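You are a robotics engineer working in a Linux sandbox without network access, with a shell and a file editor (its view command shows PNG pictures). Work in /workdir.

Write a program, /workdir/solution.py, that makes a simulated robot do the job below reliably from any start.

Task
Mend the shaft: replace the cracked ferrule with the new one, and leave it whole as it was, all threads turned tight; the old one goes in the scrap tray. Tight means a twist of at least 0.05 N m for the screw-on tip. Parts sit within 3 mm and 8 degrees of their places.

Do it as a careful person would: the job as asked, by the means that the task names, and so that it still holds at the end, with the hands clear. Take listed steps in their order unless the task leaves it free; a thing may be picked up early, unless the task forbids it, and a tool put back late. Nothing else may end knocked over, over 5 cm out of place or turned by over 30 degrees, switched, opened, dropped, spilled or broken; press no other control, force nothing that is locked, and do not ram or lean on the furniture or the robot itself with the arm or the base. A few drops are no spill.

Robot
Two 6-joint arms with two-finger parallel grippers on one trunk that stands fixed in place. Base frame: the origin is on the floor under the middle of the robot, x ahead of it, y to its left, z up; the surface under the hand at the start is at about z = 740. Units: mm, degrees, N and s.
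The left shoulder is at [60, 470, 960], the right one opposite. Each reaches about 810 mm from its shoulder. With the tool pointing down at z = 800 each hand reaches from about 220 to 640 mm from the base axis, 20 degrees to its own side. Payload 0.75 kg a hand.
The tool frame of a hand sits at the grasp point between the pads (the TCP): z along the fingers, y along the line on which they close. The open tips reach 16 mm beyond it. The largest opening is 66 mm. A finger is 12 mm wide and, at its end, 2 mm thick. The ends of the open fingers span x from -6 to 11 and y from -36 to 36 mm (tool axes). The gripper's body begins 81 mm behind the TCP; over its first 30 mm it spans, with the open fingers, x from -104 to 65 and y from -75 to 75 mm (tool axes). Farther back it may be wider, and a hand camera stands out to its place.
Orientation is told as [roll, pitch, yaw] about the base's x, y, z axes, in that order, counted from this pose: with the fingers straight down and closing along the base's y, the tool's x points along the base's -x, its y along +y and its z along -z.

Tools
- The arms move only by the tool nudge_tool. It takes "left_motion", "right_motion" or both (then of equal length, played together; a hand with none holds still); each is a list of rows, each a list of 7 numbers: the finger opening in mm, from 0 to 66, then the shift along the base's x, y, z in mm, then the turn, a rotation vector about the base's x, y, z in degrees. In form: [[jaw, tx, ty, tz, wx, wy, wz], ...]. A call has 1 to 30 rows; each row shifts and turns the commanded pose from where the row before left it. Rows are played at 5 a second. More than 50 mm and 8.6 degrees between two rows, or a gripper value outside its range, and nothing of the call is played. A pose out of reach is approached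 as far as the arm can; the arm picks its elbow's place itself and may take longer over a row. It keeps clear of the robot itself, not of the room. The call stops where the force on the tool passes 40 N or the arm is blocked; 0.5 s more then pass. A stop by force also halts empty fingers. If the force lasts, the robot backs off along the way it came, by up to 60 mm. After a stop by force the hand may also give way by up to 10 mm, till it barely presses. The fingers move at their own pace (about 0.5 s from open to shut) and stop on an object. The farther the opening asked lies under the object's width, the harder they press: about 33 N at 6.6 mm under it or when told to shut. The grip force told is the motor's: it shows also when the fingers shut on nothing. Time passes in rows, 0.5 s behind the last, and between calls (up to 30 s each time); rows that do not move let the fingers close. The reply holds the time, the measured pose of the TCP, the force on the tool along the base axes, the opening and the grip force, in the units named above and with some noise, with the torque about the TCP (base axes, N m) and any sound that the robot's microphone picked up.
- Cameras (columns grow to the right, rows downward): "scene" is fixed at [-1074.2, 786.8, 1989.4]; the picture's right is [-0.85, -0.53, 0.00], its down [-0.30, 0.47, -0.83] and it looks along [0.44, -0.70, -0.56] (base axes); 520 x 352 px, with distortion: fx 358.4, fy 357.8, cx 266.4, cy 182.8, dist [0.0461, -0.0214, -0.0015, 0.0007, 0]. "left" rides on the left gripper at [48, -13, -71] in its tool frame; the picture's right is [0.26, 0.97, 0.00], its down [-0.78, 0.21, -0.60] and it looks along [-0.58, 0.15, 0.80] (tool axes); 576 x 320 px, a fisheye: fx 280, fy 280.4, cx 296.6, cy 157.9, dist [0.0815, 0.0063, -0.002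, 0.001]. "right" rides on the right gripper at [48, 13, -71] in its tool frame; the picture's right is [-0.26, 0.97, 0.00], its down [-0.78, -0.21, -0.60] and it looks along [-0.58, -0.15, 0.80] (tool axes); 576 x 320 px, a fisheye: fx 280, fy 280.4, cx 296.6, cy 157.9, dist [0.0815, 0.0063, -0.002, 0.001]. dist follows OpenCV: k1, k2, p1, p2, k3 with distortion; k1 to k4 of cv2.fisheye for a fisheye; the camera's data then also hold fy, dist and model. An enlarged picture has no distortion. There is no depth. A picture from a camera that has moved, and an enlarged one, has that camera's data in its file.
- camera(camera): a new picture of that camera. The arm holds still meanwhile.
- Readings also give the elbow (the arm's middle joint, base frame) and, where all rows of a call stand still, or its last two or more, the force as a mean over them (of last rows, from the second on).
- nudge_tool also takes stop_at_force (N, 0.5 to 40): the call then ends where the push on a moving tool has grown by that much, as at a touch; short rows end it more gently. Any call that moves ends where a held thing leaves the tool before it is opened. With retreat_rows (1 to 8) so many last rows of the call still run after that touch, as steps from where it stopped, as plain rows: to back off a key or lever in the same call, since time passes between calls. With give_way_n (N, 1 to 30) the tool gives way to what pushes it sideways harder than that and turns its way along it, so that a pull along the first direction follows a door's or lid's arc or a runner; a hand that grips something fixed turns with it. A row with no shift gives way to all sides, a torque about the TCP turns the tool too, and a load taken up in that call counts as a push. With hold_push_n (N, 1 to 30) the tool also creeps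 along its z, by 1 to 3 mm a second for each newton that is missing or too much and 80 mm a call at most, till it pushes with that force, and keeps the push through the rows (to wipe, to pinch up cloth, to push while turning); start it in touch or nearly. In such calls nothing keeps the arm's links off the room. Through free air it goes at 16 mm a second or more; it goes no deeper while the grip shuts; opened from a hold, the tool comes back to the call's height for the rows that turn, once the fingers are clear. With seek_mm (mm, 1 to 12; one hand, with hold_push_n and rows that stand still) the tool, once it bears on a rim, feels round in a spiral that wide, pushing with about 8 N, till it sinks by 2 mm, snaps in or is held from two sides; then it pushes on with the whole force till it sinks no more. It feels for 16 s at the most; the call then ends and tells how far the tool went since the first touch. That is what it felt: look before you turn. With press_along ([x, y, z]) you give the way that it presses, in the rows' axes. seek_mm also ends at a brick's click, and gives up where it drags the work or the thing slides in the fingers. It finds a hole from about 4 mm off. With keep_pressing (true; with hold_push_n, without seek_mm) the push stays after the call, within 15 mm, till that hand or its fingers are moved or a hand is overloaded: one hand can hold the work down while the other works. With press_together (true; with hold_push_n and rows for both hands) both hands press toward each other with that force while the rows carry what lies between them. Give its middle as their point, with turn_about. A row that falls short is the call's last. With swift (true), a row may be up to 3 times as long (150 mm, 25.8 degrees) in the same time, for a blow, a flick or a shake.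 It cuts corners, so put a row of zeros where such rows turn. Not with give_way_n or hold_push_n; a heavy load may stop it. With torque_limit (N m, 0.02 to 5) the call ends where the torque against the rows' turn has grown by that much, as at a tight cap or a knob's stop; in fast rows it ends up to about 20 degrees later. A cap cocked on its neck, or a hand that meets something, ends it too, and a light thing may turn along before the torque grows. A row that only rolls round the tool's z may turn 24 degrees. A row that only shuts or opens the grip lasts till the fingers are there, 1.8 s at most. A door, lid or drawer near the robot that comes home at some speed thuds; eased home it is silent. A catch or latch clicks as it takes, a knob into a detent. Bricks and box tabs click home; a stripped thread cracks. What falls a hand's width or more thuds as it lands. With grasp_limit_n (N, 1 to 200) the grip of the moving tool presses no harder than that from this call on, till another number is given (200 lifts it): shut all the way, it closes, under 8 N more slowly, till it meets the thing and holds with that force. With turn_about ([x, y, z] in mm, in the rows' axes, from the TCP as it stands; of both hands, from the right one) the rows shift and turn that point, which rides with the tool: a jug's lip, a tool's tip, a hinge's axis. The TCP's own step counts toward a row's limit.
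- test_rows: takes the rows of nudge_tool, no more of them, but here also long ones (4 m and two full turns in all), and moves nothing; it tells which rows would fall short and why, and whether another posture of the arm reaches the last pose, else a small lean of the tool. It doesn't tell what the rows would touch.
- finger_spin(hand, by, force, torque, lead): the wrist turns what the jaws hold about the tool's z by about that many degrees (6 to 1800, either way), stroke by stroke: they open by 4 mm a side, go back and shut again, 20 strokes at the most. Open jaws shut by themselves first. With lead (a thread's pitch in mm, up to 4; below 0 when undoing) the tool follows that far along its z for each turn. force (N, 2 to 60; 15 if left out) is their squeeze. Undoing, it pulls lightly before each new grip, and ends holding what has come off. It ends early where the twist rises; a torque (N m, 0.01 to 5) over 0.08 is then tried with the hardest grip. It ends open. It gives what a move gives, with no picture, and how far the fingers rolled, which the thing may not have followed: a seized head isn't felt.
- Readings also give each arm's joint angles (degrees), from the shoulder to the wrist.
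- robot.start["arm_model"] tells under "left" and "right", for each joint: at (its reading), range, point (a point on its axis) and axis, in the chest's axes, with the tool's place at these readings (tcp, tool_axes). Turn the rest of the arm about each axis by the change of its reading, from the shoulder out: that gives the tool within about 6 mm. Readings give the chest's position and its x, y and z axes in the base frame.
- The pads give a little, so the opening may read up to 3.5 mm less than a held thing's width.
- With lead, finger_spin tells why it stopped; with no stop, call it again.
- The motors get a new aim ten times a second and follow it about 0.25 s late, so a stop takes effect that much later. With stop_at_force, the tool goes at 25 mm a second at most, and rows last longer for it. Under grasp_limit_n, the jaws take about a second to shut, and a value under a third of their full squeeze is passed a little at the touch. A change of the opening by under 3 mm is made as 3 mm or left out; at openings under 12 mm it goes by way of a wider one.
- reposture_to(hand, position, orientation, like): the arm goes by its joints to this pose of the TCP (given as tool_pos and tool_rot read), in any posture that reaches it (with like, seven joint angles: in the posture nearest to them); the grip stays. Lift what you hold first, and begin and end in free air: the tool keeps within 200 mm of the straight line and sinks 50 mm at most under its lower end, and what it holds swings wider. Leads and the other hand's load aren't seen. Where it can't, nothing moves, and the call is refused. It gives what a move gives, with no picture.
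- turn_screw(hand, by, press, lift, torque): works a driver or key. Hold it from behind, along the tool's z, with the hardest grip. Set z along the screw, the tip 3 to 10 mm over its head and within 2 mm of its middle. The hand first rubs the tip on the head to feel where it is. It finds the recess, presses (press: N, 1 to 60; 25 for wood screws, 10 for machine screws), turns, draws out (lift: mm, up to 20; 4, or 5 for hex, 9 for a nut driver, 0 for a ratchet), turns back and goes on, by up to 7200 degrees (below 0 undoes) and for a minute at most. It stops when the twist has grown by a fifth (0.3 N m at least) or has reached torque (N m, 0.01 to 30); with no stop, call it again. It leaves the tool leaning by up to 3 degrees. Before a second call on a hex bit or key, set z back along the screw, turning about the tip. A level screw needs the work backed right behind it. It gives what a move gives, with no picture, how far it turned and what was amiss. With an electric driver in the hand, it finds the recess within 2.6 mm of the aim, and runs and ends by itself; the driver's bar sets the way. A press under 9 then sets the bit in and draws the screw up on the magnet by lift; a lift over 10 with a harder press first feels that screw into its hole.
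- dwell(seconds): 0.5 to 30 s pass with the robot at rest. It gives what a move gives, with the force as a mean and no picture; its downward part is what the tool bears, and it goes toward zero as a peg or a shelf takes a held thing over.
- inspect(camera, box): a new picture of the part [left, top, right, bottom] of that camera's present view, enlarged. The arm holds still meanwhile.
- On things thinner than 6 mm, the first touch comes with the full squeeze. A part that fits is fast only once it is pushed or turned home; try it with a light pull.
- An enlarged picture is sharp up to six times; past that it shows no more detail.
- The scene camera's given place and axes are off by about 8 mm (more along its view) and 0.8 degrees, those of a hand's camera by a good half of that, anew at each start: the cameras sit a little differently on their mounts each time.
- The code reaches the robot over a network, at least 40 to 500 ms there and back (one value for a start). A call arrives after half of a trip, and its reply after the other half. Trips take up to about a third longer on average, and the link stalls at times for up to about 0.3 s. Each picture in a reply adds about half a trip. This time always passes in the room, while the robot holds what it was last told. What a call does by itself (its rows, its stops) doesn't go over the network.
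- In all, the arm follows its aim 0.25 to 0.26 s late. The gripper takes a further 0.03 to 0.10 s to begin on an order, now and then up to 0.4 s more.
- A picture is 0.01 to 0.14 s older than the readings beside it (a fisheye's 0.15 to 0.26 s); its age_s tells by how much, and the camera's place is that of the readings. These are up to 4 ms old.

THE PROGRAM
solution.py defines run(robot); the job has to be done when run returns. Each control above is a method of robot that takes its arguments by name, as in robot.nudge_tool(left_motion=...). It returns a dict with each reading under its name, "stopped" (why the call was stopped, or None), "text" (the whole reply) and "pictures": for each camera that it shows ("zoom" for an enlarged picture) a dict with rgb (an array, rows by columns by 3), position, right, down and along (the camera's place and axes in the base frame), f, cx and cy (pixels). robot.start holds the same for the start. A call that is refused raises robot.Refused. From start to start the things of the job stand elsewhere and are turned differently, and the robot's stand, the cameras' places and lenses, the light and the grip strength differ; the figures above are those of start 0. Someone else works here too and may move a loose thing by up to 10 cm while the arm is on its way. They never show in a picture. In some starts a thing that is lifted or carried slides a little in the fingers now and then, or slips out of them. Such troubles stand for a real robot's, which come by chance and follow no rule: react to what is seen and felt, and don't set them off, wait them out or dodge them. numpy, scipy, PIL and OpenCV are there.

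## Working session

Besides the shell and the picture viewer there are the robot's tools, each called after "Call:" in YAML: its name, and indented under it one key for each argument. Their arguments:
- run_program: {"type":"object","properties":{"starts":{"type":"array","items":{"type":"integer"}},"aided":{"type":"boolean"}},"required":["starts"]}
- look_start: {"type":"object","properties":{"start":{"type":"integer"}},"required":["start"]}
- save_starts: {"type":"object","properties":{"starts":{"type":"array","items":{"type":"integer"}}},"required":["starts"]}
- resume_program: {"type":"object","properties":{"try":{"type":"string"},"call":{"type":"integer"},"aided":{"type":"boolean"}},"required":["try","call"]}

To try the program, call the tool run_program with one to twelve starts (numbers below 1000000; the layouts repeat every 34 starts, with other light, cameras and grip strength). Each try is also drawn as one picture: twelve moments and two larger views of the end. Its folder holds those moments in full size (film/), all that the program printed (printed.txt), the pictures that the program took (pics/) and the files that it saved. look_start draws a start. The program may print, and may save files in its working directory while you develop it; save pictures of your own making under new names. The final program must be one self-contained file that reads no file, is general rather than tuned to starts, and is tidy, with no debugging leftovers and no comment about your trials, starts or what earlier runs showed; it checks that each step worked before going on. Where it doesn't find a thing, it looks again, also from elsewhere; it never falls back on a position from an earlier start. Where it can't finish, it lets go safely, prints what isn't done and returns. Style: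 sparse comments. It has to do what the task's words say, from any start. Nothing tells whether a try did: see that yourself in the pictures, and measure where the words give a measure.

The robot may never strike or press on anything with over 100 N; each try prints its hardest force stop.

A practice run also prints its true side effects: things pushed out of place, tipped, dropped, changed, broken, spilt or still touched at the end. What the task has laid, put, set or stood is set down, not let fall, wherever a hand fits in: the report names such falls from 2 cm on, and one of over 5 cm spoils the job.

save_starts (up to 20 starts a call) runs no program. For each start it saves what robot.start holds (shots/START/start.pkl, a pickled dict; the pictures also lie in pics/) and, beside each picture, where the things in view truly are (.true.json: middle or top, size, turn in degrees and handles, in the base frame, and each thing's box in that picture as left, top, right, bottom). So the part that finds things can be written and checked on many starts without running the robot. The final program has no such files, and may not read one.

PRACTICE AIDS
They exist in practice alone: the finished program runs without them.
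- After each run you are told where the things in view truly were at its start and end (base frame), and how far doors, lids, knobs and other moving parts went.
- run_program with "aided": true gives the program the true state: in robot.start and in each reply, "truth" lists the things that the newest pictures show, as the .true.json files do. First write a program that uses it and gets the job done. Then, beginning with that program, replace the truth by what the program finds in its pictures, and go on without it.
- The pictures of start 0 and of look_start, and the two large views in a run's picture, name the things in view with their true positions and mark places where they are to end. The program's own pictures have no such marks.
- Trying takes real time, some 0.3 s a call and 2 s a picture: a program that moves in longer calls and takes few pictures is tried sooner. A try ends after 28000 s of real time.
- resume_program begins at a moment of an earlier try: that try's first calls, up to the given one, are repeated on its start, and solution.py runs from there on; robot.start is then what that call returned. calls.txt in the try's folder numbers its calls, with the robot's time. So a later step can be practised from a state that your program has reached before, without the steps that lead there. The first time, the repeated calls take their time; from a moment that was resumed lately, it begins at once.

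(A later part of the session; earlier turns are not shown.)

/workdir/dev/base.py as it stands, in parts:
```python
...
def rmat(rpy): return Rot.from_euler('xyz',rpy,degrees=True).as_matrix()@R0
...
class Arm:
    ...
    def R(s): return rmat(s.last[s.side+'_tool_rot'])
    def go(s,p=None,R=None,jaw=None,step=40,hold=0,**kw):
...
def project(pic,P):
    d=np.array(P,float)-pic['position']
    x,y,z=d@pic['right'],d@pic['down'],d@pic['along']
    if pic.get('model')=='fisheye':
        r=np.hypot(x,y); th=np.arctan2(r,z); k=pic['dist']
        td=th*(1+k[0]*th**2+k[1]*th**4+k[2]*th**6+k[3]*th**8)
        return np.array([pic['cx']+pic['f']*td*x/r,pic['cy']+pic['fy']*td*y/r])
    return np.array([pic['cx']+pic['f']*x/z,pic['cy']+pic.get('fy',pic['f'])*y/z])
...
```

View /workdir/runs/004_start0/film.png

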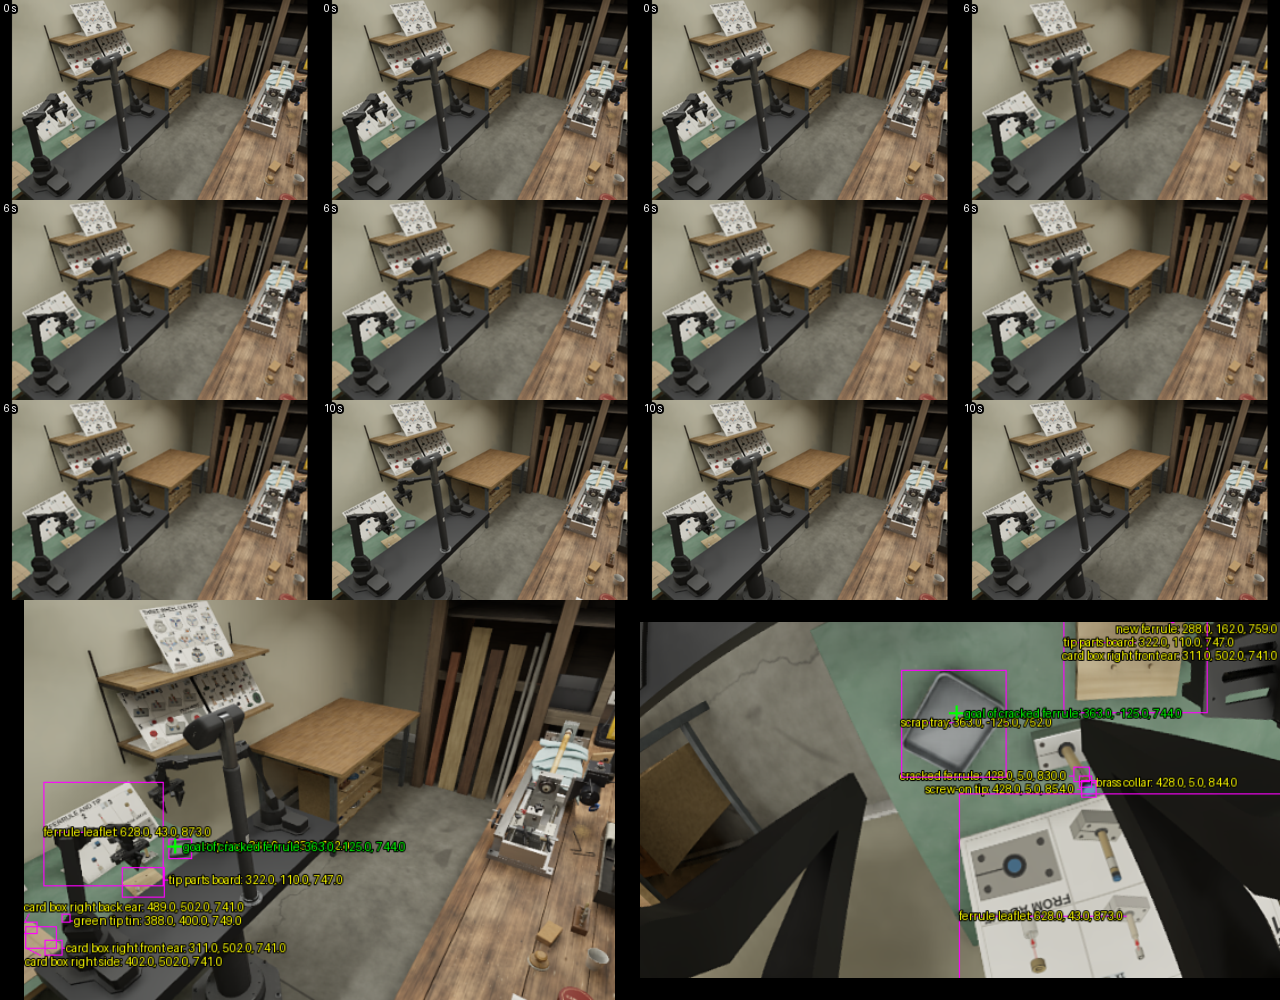

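```bash
cd /workdir; cat > dev/tile.py <<'E'
import cv2,numpy as np,sys,os
# tile.py out cols size files...   (hand pictures are turned upright)
out=sys.argv[1]; cols=int(sys.argv[2]); S=int(sys.argv[3]); ims=[]
for f in sys.argv[4:]:
    im=cv2.imread(f)
    if 'scene' not in f and 'film' not in f: im=im[::-1,::-1]
    k=S/im.shape[1]; im=cv2.resize(im,None,fx=k,fy=k,interpolation=cv2.INTER_AREA if k<1 else cv2.INTER_CUBIC)
    cv2.putText(im,os.path.basename(f)[:-4],(4,16),0,0.5,(0,255,255),1); ims.append(im)
rows=[]
for i in range(0,len(ims),cols):
    g=ims[i:i+cols]; H=max(a.shape[0] for a in g); r=np.zeros((H,S*cols,3),np.uint8)
    for j,a in enumerate(g): r[:a.shape[0],j*S:j*S+a.shape[1]]=a[:,:S]
    rows.append(r)
cv2.imwrite(out,np.vstack(rows))
E
P=runs/004_start0/pics; python3 dev/tile.py view/m.png 3 576 $P/003_zoom.png $P/006_zoom.png $P/010_zoom.png $P/011_zoom.png $P/002_left.png $P/005_left.png $P/009_left.png $P/013_left.png $P/015_left.png
```

```text
(no output)
```

View /workdir/view/m.png

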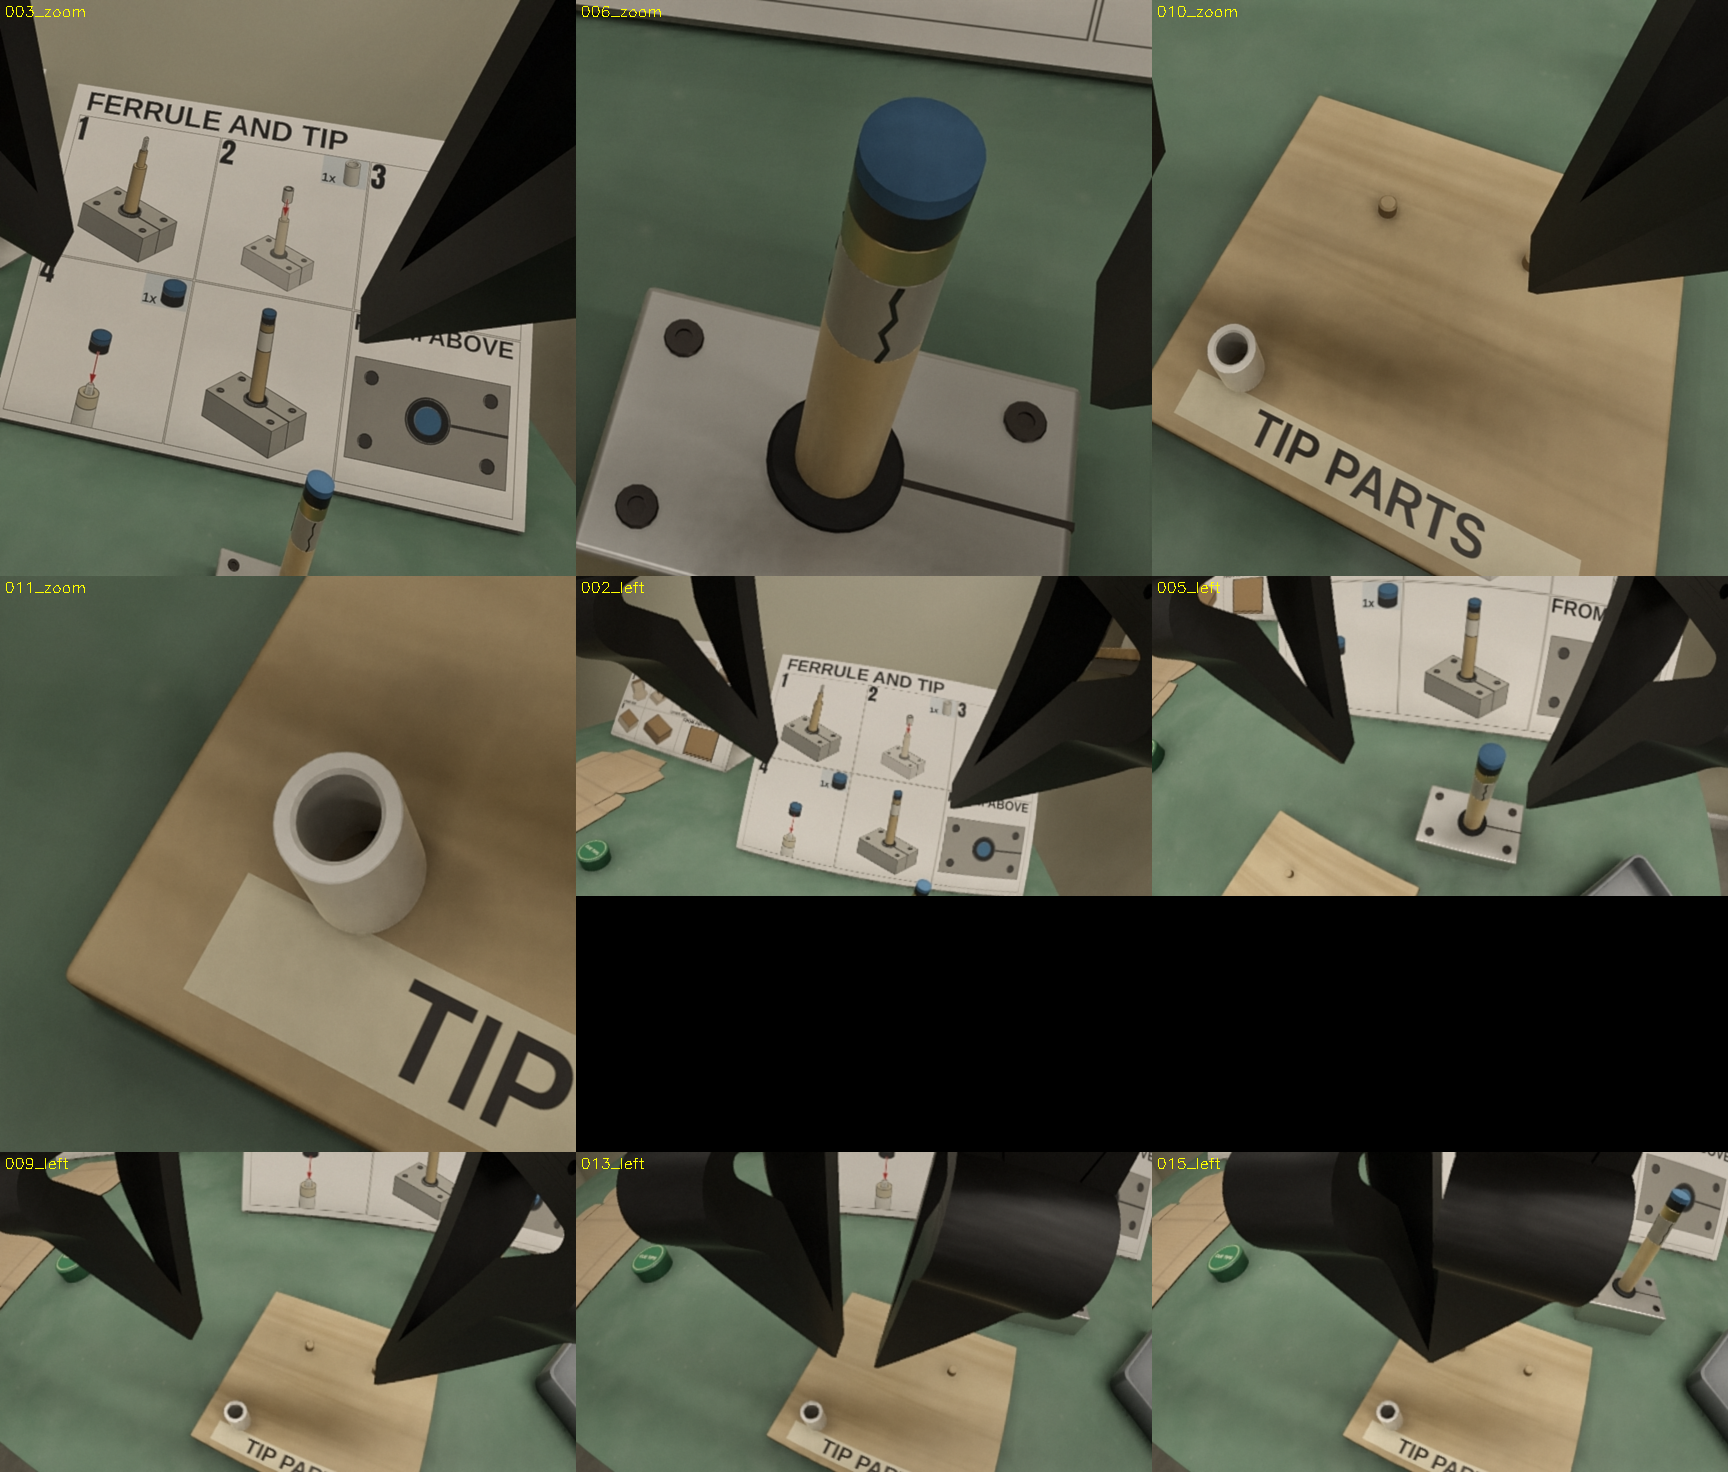

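```bash
cd /workdir; cat dev/base.py > solution.py; cat >> solution.py <<'E'
def run(robot):
    L=Arm(robot,'left'); Rr=Arm(robot,'right')
    log=[]
    def shot(tag,side,box):
        z=robot.inspect(camera=side,box=box)['pictures']['zoom']
        a=L if side=='left' else Rr
        log.append((tag,z,{k:v for k,v in a.last.items() if k not in('pictures','text')},a.cp,a.cR))
    def camof(a):
        pic=dict(robot.start['pictures'][a.side]); p0=np.array(robot.start[a.side+'_tool_pos']); M=a.R@rmat(robot.start[a.side+'_tool_rot']).T
        pic['position']=a.p+M@(pic['position']-p0)
        for k in('right','down','along'): pic[k]=M@pic[k]
        return pic
    def at(tag,a,P,w):
        u,v=project(camof(a),P); u=np.clip(u,w/2,576-w/2); v=np.clip(v,w/2,320-w/2)
        shot(tag,a.side,[int(u-w/2),int(v-w/2),int(u+w/2),int(v+w/2)])
    S=np.array([428,105,0.])
    L.go([428,105,930],rmat([0,0,0]),hold=2)
    at('blk',L,S+[0,0,800],130)
    L.go([428,105,900],hold=2)
    at('blk',L,S+[0,0,800],140)
    for yaw in(-45,-90,-45,0):
        L.go(R=rmat([0,0,yaw]),hold=2); at('blk',L,S+[0,0,800],140)
    for ax in range(3):
        for sg in (1,-1):
            for i in range(8):
                d=np.zeros(3); d[ax]=sg*1.0
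                L.go(L.cp+d)
            at('blk',L,S+[0,0,800],140)
    Rr.go([330,-60,900],rmat([0,-45,70]),hold=2)
    robot.camera(camera='right')
    at('side',Rr,L.p,100)
    L.go(jaw=13,hold=3)
    at('side',Rr,L.p,100)
    for j in(13,30,50):
        L.go(jaw=j,hold=3)
        at('fing',L,L.p+[0,0,-12],90 if j==13 else 130 if j==30 else 200)
    pickle.dump(log,open('log.pkl','wb'))
E
```

```text
(no output)
```

Call:
run_program:
  starts: [6]
  aided: true

```text
start 6: the program ran to its end; ended at 66 s after 77 calls; force stops 0; side effects: none; picture: runs/005_start6/film.png
truly, at the start (base frame, mm): new ferrule middle [374.0, 100.0, 750.0], turned 44.0 degrees; screw-on tip middle [428.0, 105.0, 854.0], turned -90.0 degrees; cracked ferrule middle [428.0, 105.0, 830.0], turned -90.0 degrees; scrap top [343.0, -21.0, 744.0], turned -83.0 degrees; tip parts board middle [354.0, 242.0, 747.0], turned -90.0 degrees; scrap tray middle [343.0, -21.0, 752.0], turned -83.0 degrees; ferrule leaflet middle [687.0, 118.0, 873.0], turned -106.0 degrees; green tip tin middle [388.0, 500.0, 749.0], turned -90.0 degrees
truly, at the end (base frame, mm): new ferrule middle [374.0, 100.0, 750.0], turned 44.0 degrees; brass collar middle [428.0, 105.0, 844.0], turned -90.0 degrees; screw-on tip middle [428.0, 105.0, 854.0], turned -90.0 degrees; cracked ferrule middle [428.0, 105.0, 830.0], turned -90.0 degrees; scrap top [343.0, -21.0, 744.0], turned -83.0 degrees; scrap tray middle [343.0, -21.0, 752.0], turned -83.0 degrees; tip parts board middle [354.0, 242.0, 747.0], turned -90.0 degrees; ferrule leaflet middle [687.0, 118.0, 873.0], turned -106.0 degrees; green tip tin middle [388.0, 500.0, 749.0], turned -90.0 degrees
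904.] [0. 0. 0.] got [426.5 108.9 896.9] [0.5, 0.5, -0.2] F [-2.1, 2.1, -0.6] [-0.06, -0.09, -0.05] gap 66.0 None [] 44.4
left cmd [428. 105. 905.] [0. 0. 0.] got [426.6 108.8 897. ] [0.5, 0.5, -0.2] F [-1.7, 1.7, -1.0] [-0.03, -0.07, -0.03] gap 66.0 None [] 45.2
left cmd [428. 105. 906.] [0. 0. 0.] got [426.7 108.7 898.2] [0.5, 0.5, -0.1] F [-0.9, 2.1, -0.3] [-0.02, -0.08, 0.02] gap 66.0 None [] 46.0
left cmd [428. 105. 907.] [0. 0. 0.] got [426.5 108.8 898.4] [0.6, 0.6, -0.1] F [-2.1, 1.1, -1.9] [-0.04, -0.09, 0.02] gap 66.0 None [] 46.9
left cmd [428. 105. 908.] [0. 0. 0.] got [426.8 108.5 900.2] [0.6, 0.5, -0.1] F [-1.5, 2.0, -0.5] [-0.04, -0.06, -0.02] gap 66.0 None [] 47.7
left cmd [428. 105. 907.] [0. 0. 0.] got [426.9 108.4 900.4] [0.5, 0.5, -0.1] F [-1.0, -0.2, 0.4] [0.04, 0.04, 0.03] gap 66.0 None [] 48.7
left cmd [428. 105. 906.] [0. 0. 0.] got [426.9 108.3 900.5] [0.5, 0.5, -0.2] F [-1.4, 1.4, 0.1] [0.07, 0.02, 0.0] gap 66.0 None [] 49.5
left cmd [428. 105. 905.] [0. 0. 0.] got [427.4 107.9 900.6] [0.4, 0.4, -0.2] F [0.0, -0.8, 0.8] [0.03, 0.03, 0.01] gap 66.0 None [] 50.4
left cmd [428. 105. 904.] [0. 0. 0.] got [427.8 107.5 900.6] [0.3, 0.3, -0.2] F [0.1, -0.9, 0.0] [0.1, 0.04, 0.01] gap 66.0 None [] 51.2
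left cmd [428. 105. 903.] [0. 0. 0.] got [428.2 107.  900.6] [0.2, 0.1, -0.2] F [0.8, -1.1, 0.3] [0.08, 0.06, -0.04] gap 66.0 None [] 52.1
left cmd [428. 105. 902.] [0. 0. 0.] got [427.9 107.1 899.3] [0.1, 0.1, -0.2] F [1.7, -1.2, 0.6] [0.07, 0.02, -0.02] gap 66.0 None [] 52.9
left cmd [428. 105. 901.] [0. 0. 0.] got [428.2 106.8 899.2] [0.0, 0.0, -0.2] F [1.6, -1.1, 0.4] [0.03, 0.05, -0.02] gap 66.0 None [] 53.7
left cmd [428. 105. 900.] [0. 0. 0.] got [428.2 106.8 899. ] [0.0, 0.0, -0.2] F [1.9, -1.8, 1.4] [0.04, 0.07, -0.03] gap 66.0 None [] 54.6
right cmd [330. -60. 900.] [  0. -45.  70.] got [327.2 -59.5 905.2] [1.5, -45.2, 70.0] F [0.4, -0.1, 0.1] [0.0, 0.03, 0.08] gap 66.0 None [] 58.0
left cmd [428. 105. 900.] [0. 0. 0.] got [427.8 106.9 898.1] [0.2, 0.0, -0.1] F [-0.4, 0.3, 1.1] [-0.04, 0.01, 0.0] gap 13.4 None [] 60.2
left cmd [428. 105. 900.] [0. 0. 0.] got [427.7 106.9 898. ] [0.2, 0.0, -0.1] F [-0.4, -0.2, 0.0] [0.03, -0.02, 0.02] gap 13.4 None [] 61.9
left cmd [428. 105. 900.] [0. 0. 0.] got [427.5 106.6 897.1] [0.1, 0.0, -0.1] F [1.7, -1.8, 0.4] [0.07, 0.04, -0.02] gap 30.4 None [] 63.7
left cmd [428. 105. 900.] [0. 0. 0.] got [427.6 106.9 897.1] [0.2, -0.1, -0.1] F [-0.7, 0.2, 0.5] [-0.08, -0.04, -0.01] gap 50.4 None [] 65.5
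```

```bash
cd /workdir; D=$(ls -d runs/*|tail -1); cut -c1-200 $D/printed.txt; ls $D $D/pics/*.png;  python3 dev/tile.py view/m.png 5 380 $D/pics/*zoom.png
```

```text
left cmd [428. 105. 930.] [0. 0. 0.] got [425.7 106.5 928.2] [0.3, 0.2, 0.1] F [-3.0, 2.7, -0.2] [-0.05, -0.08, -0.07] gap 66.0 None [] 1.8
left cmd [428. 105. 900.] [0. 0. 0.] got [426.8 105.4 902.6] [-0.1, -0.2, 0.1] F [0.6, -0.8, 1.4] [0.06, 0.08, 0.0] gap 66.0 None [] 3.3
left cmd [428. 105. 900.] [  0.   0. -45.] got [425.9 106.2 899.2] [-0.5, 0.4, -45.1] F [-2.2, 2.3, -0.1] [-0.05, -0.06, 0.03] gap 66.0 None [] 5.8
left cmd [428. 105. 900.] [  0.   0. -90.] got [424.7 106.1 899.3] [-1.7, 0.1, -89.9] F [-3.4, 3.0, -0.6] [-0.09, -0.04, 0.02] gap 66.0 None [] 8.2
left cmd [428. 105. 900.] [  0.   0. -45.] got [427.3 105.7 897.2] [-0.8, 0.5, -45.3] F [1.0, -0.9, -0.1] [0.06, 0.05, 0.0] gap 66.0 None [] 10.6
left cmd [428. 105. 900.] [0. 0. 0.] got [427.8 107.  894.9] [0.4, 0.2, -0.2] F [2.4, -2.1, 0.3] [0.01, 0.11, 0.01] gap 66.0 None [] 13.1
left cmd [429. 105. 900.] [0. 0. 0.] got [427.8 107.1 894.9] [0.4, 0.2, -0.2] F [1.9, -1.5, 0.9] [0.0, 0.07, 0.03] gap 66.0 None [] 14.1
left cmd [430. 105. 900.] [0. 0. 0.] got [427.8 107.  894.9] [0.4, 0.2, -0.2] F [-0.9, 0.9, -0.9] [-0.02, 0.01, 0.0] gap 66.0 None [] 14.9
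left cmd [431. 105. 900.] [0. 0. 0.] got [427.8 106.9 895. ] [0.4, 0.2, -0.2] F [-1.0, 0.9, -0.7] [-0.05, -0.03, 0.02] gap 66.0 None [] 15.8
left cmd [432. 105. 900.] [0. 0. 0.] got [428.8 106.  896.7] [0.2, 0.1, -0.2] F [-2.6, 1.8, -0.3] [-0.01, -0.08, 0.01] gap 66.0 None [] 16.6
left cmd [433. 105. 900.] [0. 0. 0.] got [430.  106.3 897.7] [0.2, 0.0, -0.2] F [-2.6, 1.8, -0.6] [-0.04, -0.03, -0.01] gap 66.0 None [] 17.4
left cmd [434. 105. 900.] [0. 0. 0.] got [430.9 106.6 898.8] [0.1, 0.0, -0.2] F [-4.0, 2.6, -0.2] [-0.04, -0.08, -0.05] gap 66.0 None [] 18.3
left cmd [435. 105. 900.] [0. 0. 0.] got [432.2 106.9 899.1] [0.1, 0.0, -0.2] F [-2.7, 3.2, -1.0] [0.0, -0.07, -0.03] gap 66.0 None [] 19.1
left cmd [436. 105. 900.] [0. 0. 0.] got [432.9 107.  898.1] [0.1, 0.0, -0.3] F [-3.1, 2.3, -1.3] [-0.04, -0.03, -0.01] gap 66.0 None [] 19.9
left cmd [435. 105. 900.] [0. 0. 0.] got [433.1 107.  898.2] [0.1, 0.0, -0.2] F [-2.0, 1.0, 0.1] [0.01, -0.03, 0.01] gap 66.0 None [] 21.0
left cmd [434. 105. 900.] [0. 0. 0.] got [433.1 106.9 898.2] [0.1, 0.0, -0.2] F [-2.5, 1.2, 0.8] [-0.02, 0.03, -0.01] gap 66.0 None [] 21.8
left cmd [433. 105. 900.] [0. 0. 0.] got [433.1 107.  898.1] [0.1, 0.0, -0.2] F [0.2, -0.4, 1.4] [0.02, 0.04, -0.03] gap 66.0 None [] 22.6
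left cmd [432. 105. 900.] [0. 0. 0.] got [432.4 107.5 896.3] [0.2, 0.1, -0.2] F [2.0, -1.9, 0.5] [0.07, 0.08, -0.01] gap 66.0 None [] 23.5
left cmd [431. 105. 900.] [0. 0. 0.] got [431.9 107.7 895.7] [0.3, 0.2, -0.2] F [2.6, -1.3, -0.2] [0.03, 0.05, -0.02] gap 66.0 None [] 24.3
left cmd [430. 105. 900.] [0. 0. 0.] got [431.2 107.2 895.4] [0.3, 0.2, -0.2] F [1.5, -1.7, 0.8] [0.02, 0.02, 0.0] gap 66.0 None [] 25.1
left cmd [429. 105. 900.] [0. 0. 0.] got [430.1 108.1 893.8] [0.4, 0.4, -0.2] F [3.2, -2.3, -0.5] [0.02, 0.03, -0.02] gap 66.0 None [] 26.0
left cmd [428. 105. 900.] [0. 0. 0.] got [429.4 108.5 892.3] [0.5, 0.5, -0.2] F [2.9, -3.3, -0.7] [0.06, 0.06, 0.02] gap 66.0 None [] 26.8
left cmd [428. 106. 900.] [0. 0. 0.] got [428.5 108.9 891.5] [0.6, 0.6, -0.2] F [2.8, -2.2, -0.2] [0.02, 0.07, -0.05] gap 66.0 None [] 27.9
left cmd [428. 107. 900.] [0. 0. 0.] got [428.4 109.  891.5] [0.6, 0.6, -0.2] F [3.6, -3.3, -0.6] [0.06, 0.06, 0.01] gap 66.0 None [] 28.7
left cmd [428. 108. 900.] [0. 0. 0.] got [427.4 109.9 889.2] [0.8, 0.7, -0.2] F [4.6, -3.8, -1.3] [0.06, 0.0, 0.01] gap 66.0 None [] 29.5
left cmd [428. 109. 900.] [0. 0. 0.] got [426.9 110.4 888.7] [0.8, 0.8, -0.2] F [4.2, -3.6, -0.8] [0.09, 0.03, -0.02] gap 66.0 None [] 30.3
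left cmd [428. 110. 900.] [0. 0. 0.] got [426.5 110.9 888.4] [0.9, 0.8, -0.2] F [4.0, -2.9, 0.4] [0.07, 0.05, 0.0] gap 66.0 None [] 31.2
left cmd [428. 111. 900.] [0. 0. 0.] got [426.1 111.3 888.1] [0.9, 0.8, -0.2] F [3.0, -2.9, 0.3] [0.06, 0.01, -0.02] gap 66.0 None [] 32.0
left cmd [428. 112. 900.] [0. 0. 0.] got [425.7 112.4 888.8] [0.9, 0.8, -0.2] F [3.8, -2.8, 0.6] [0.05, 0.03, 0.01] gap 66.0 None [] 32.8
left cmd [428. 113. 900.] [0. 0. 0.] got [425.8 113.4 888.5] [0.9, 0.9, -0.2] F [3.7, -3.5, 0.3] [0.06, 0.04, 0.03] gap 66.0 None [] 33.7
left cmd [428. 112. 900.] [0. 0. 0.] got [425.7 113.6 888.3] [0.9, 0.9, -0.2] F [3.9, -3.2, -0.1] [0.04, 0.03, -0.02] gap 66.0 None [] 34.7
left cmd [428. 111. 900.] [0. 0. 0.] got [425.7 113.6 888.4] [0.9, 0.8, -0.2] F [1.6, -1.8, -1.6] [0.01, -0.01, -0.02] gap 66.0 None [] 35.5
left cmd [428. 110. 900.] [0. 0. 0.] got [425.8 113.5 888.6] [0.9, 0.8, -0.2] F [1.5, -1.3, -1.0] [0.01, -0.01, -0.04] gap 66.0 None [] 36.4
left cmd [428. 109. 900.] [0. 0. 0.] got [425.9 113.4 888.9] [0.8, 0.8, -0.2] F [0.1, 1.0, -1.8] [-0.01, -0.04, -0.02] gap 66.0 None [] 37.2
left cmd [428. 108. 900.] [0. 0. 0.] got [426.5 112.2 891.2] [0.7, 0.7, -0.2] F [-0.3, 0.8, -1.6] [-0.05, -0.06, -0.01] gap 66.0 None [] 38.2
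left cmd [428. 107. 900.] [0. 0. 0.] got [426.4 112.  891.4] [0.7, 0.6, -0.2] F [0.0, 0.1, -1.1] [-0.01, 0.03, -0.01] gap 66.0 None [] 39.1
left cmd [428. 106. 900.] [0. 0. 0.] got [426.1 110.7 892.3] [0.6, 0.5, -0.2] F [-1.0, 1.4, -2.1] [-0.05, -0.06, 0.0] gap 66.0 None [] 40.0
left cmd [428. 105. 900.] [0. 0. 0.] got [427.3 109.5 894.9] [0.4, 0.3, -0.2] F [-1.6, 2.2, -1.0] [-0.04, -0.04, -0.02] gap 66.0 None [] 40.8
left cmd [428. 105. 901.] [0. 0. 0.] got [427.1 108.8 895. ] [0.3, 0.3, -0.2] F [-1.0, 1.4, -1.2] [-0.05, -0.05, -0.03] gap 66.0 None [] 41.9
left cmd [428. 105. 902.] [0. 0. 0.] got [427.  108.7 895.9] [0.4, 0.3, -0.2] F [-1.3, 2.7, 0.2] [-0.07, -0.03, -0.04] gap 66.0 None [] 42.7
left cmd [428. 105. 903.] [0. 0. 0.] got [426.7 108.8 896.6] [0.4, 0.4, -0.2] F [-2.9, 1.8, -0.6] [-0.05, -0.09, -0.02] gap 66.0 None [] 43.5
left cmd [428. 105. 904.] [0. 0. 0.] got [426.5 108.9 896.9] [0.5, 0.5, -0.2] F [-2.1, 2.1, -0.6] [-0.06, -0.09, -0.05] gap 66.0 None [] 44.4
left cmd [428. 105. 905.] [0. 0. 0.] got [426.6 108.8 897. ] [0.5, 0.5, -0.2] F [-1.7, 1.7, -1.0] [-0.03, -0.07, -0.03] gap 66.0 None [] 45.2
left cmd [428. 105. 906.] [0. 0. 0.] got [426.7 108.7 898.2] [0.5, 0.5, -0.1] F [-0.9, 2.1, -0.3] [-0.02, -0.08, 0.02] gap 66.0 None [] 46.0
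left cmd [428. 105. 907.] [0. 0. 0.] got [426.5 108.8 898.4] [0.6, 0.6, -0.1] F [-2.1, 1.1, -1.9] [-0.04, -0.09, 0.02] gap 66.0 None [] 46.9
left cmd [428. 105. 908.] [0. 0. 0.] got [426.8 108.5 900.2] [0.6, 0.5, -0.1] F [-1.5, 2.0, -0.5] [-0.04, -0.06, -0.02] gap 66.0 None [] 47.7
left cmd [428. 105. 907.] [0. 0. 0.] got [426.9 108.4 900.4] [0.5, 0.5, -0.1] F [-1.0, -0.2, 0.4] [0.04, 0.04, 0.03] gap 66.0 None [] 48.7
left cmd [428. 105. 906.] [0. 0. 0.] got [426.9 108.3 900.5] [0.5, 0.5, -0.2] F [-1.4, 1.4, 0.1] [0.07, 0.02, 0.0] gap 66.0 None [] 49.5
left cmd [428. 105. 905.] [0. 0. 0.] got [427.4 107.9 900.6] [0.4, 0.4, -0.2] F [0.0, -0.8, 0.8] [0.03, 0.03, 0.01] gap 66.0 None [] 50.4
left cmd [428. 105. 904.] [0. 0. 0.] got [427.8 107.5 900.6] [0.3, 0.3, -0.2] F [0.1, -0.9, 0.0] [0.1, 0.04, 0.01] gap 66.0 None [] 51.2
left cmd [428. 105. 903.] [0. 0. 0.] got [428.2 107.  900.6] [0.2, 0.1, -0.2] F [0.8, -1.1, 0.3] [0.08, 0.06, -0.04] gap 66.0 None [] 52.1
left cmd [428. 105. 902.] [0. 0. 0.] got [427.9 107.1 899.3] [0.1, 0.1, -0.2] F [1.7, -1.2, 0.6] [0.07, 0.02, -0.02] gap 66.0 None [] 52.9
left cmd [428. 105. 901.] [0. 0. 0.] got [428.2 106.8 899.2] [0.0, 0.0, -0.2] F [1.6, -1.1, 0.4] [0.03, 0.05, -0.02] gap 66.0 None [] 53.7
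left cmd [428. 105. 900.] [0. 0. 0.] got [428.2 106.8 899. ] [0.0, 0.0, -0.2] F [1.9, -1.8, 1.4] [0.04, 0.07, -0.03] gap 66.0 None [] 54.6
right cmd [330. -60. 900.] [  0. -45.  70.] got [327.2 -59.5 905.2] [1.5, -45.2, 70.0] F [0.4, -0.1, 0.1] [0.0, 0.03, 0.08] gap 66.0 None [] 58.0
left cmd [428. 105. 900.] [0. 0. 0.] got [427.8 106.9 898.1] [0.2, 0.0, -0.1] F [-0.4, 0.3, 1.1] [-0.04, 0.01, 0.0] gap 13.4 None [] 60.2
left cmd [428. 105. 900.] [0. 0. 0.] got [427.7 106.9 898. ] [0.2, 0.0, -0.1] F [-0.4, -0.2, 0.0] [0.03, -0.02, 0.02] gap 13.4 None [] 61.9
left cmd [428. 105. 900.] [0. 0. 0.] got [427.5 106.6 897.1] [0.1, 0.0, -0.1] F [1.7, -1.8, 0.4] [0.07, 0.04, -0.02] gap 30.4 None [] 63.7
left cmd [428. 105. 900.] [0. 0. 0.] got [427.6 106.9 897.1] [0.2, -0.1, -0.1] F [-0.7, 0.2, 0.5] [-0.08, -0.04, -0.01] gap 50.4 None [] 65.5
runs/005_start6/pics/000_left.png
runs/005_start6/pics/000_right.png
runs/005_start6/pics/000_scene.png
runs/005_start6/pics/002_zoom.png
runs/005_start6/pics/004_zoom.png
runs/005_start6/pics/007_zoom.png
runs/005_start6/pics/009_zoom.png
runs/005_start6/pics/011_zoom.png
runs/005_start6/pics/014_zoom.png
runs/005_start6/pics/024_zoom.png
runs/005_start6/pics/034_zoom.png
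runs/005_start6/pics/044_zoom.png
runs/005_start6/pics/055_zoom.png
runs/005_start6/pics/065_zoom.png
runs/005_start6/pics/076_zoom.png
runs/005_start6/pics/078_right.png
runs/005_start6/pics/079_zoom.png
runs/005_start6/pics/082_zoom.png
runs/005_start6/pics/084_zoom.png
runs/005_start6/pics/086_zoom.png
runs/005_start6/pics/089_zoom.png

runs/005_start6:
calls.txt
film
film.png
log.pkl
pics
printed.txt
solution.py
```

View /workdir/view/m.png

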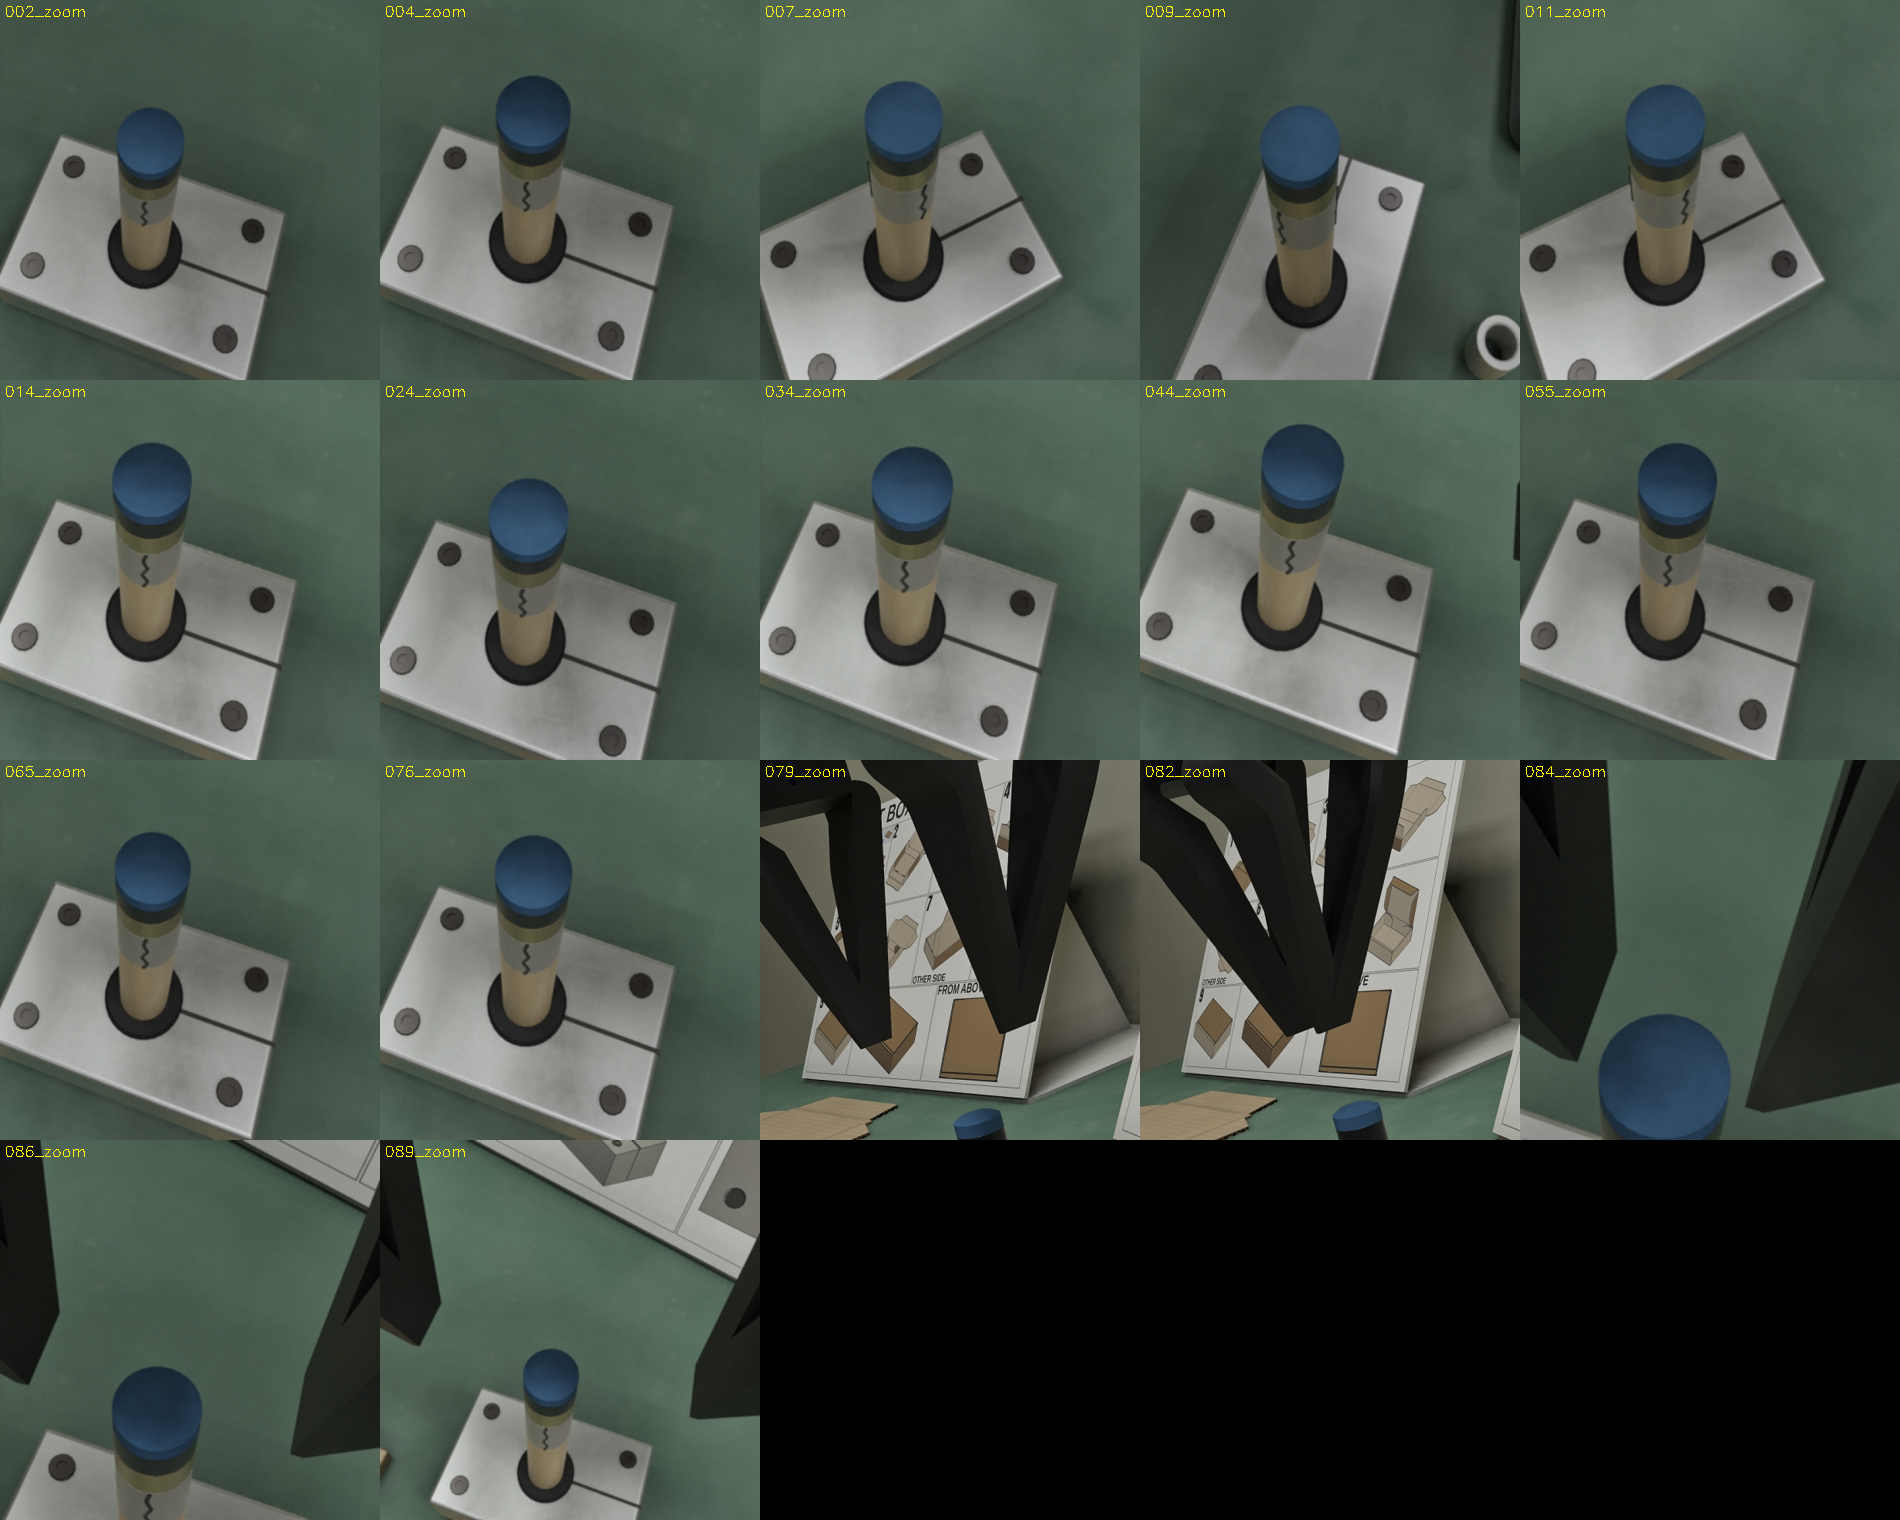

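```bash
cd /workdir; cat > dev/grid.py <<'E'
import cv2,numpy as np,sys
ims=[]
for f in sys.argv[2:]:
    im=cv2.imread(f); g=float(sys.argv[1]); im=(255*(im/255.)**g).astype(np.uint8)
    im=cv2.resize(im,None,fx=1.5,fy=1.5,interpolation=cv2.INTER_CUBIC)
    for v in range(0,576,50):
        cv2.putText(im,str(v),(int(v*1.5),12),0,0.4,(0,255,255),1); cv2.putText(im,str(v),(0,int(v*1.5)),0,0.4,(0,255,255),1)
        for u in range(0,576,50): cv2.circle(im,(int(u*1.5),int(v*1.5)),1,(0,255,255),-1)
    ims.append(im)
cv2.imwrite('view/m.png',np.hstack(ims))
E
python3 dev/grid.py 0.6 runs/005_start6/pics/004_zoom.png runs/005_start6/pics/084_zoom.png; cat runs/005_start6/pics/004_zoom.json runs/005_start6/pics/084_zoom.json runs/005_start6/pics/000_left.json
```

```text
{"position": [378.9, 93.4, 974.2], "right": [-0.2568, 0.9664, -0.0019], "down": [0.773, 0.2066, 0.5999], "along": [0.5802, 0.1526, -0.8001], "f": 1029.8, "cx": 294.7, "cy": 641.6, "age_s": 0.182}{"position": [380.2, 94.7, 969.7], "right": [-0.2541, 0.9671, 0.0044], "down": [0.7753, 0.2009, 0.5987], "along": [0.5782, 0.1555, -0.801], "f": 1747.0, "cx": 297.9, "cy": 486.5, "age_s": 0.171}{"position": [318.2, 190.3, 1081.1], "right": [-0.253, 0.9674, 0.0133], "down": [0.7826, 0.1965, 0.5907], "along": [0.5689, 0.1599, -0.8068], "f": 280.0, "cx": 296.6, "cy": 157.9, "fy": 280.4, "dist": [0.0815, 0.0063, -0.002, 0.001], "model": "fisheye", "age_s": 0.197}
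```

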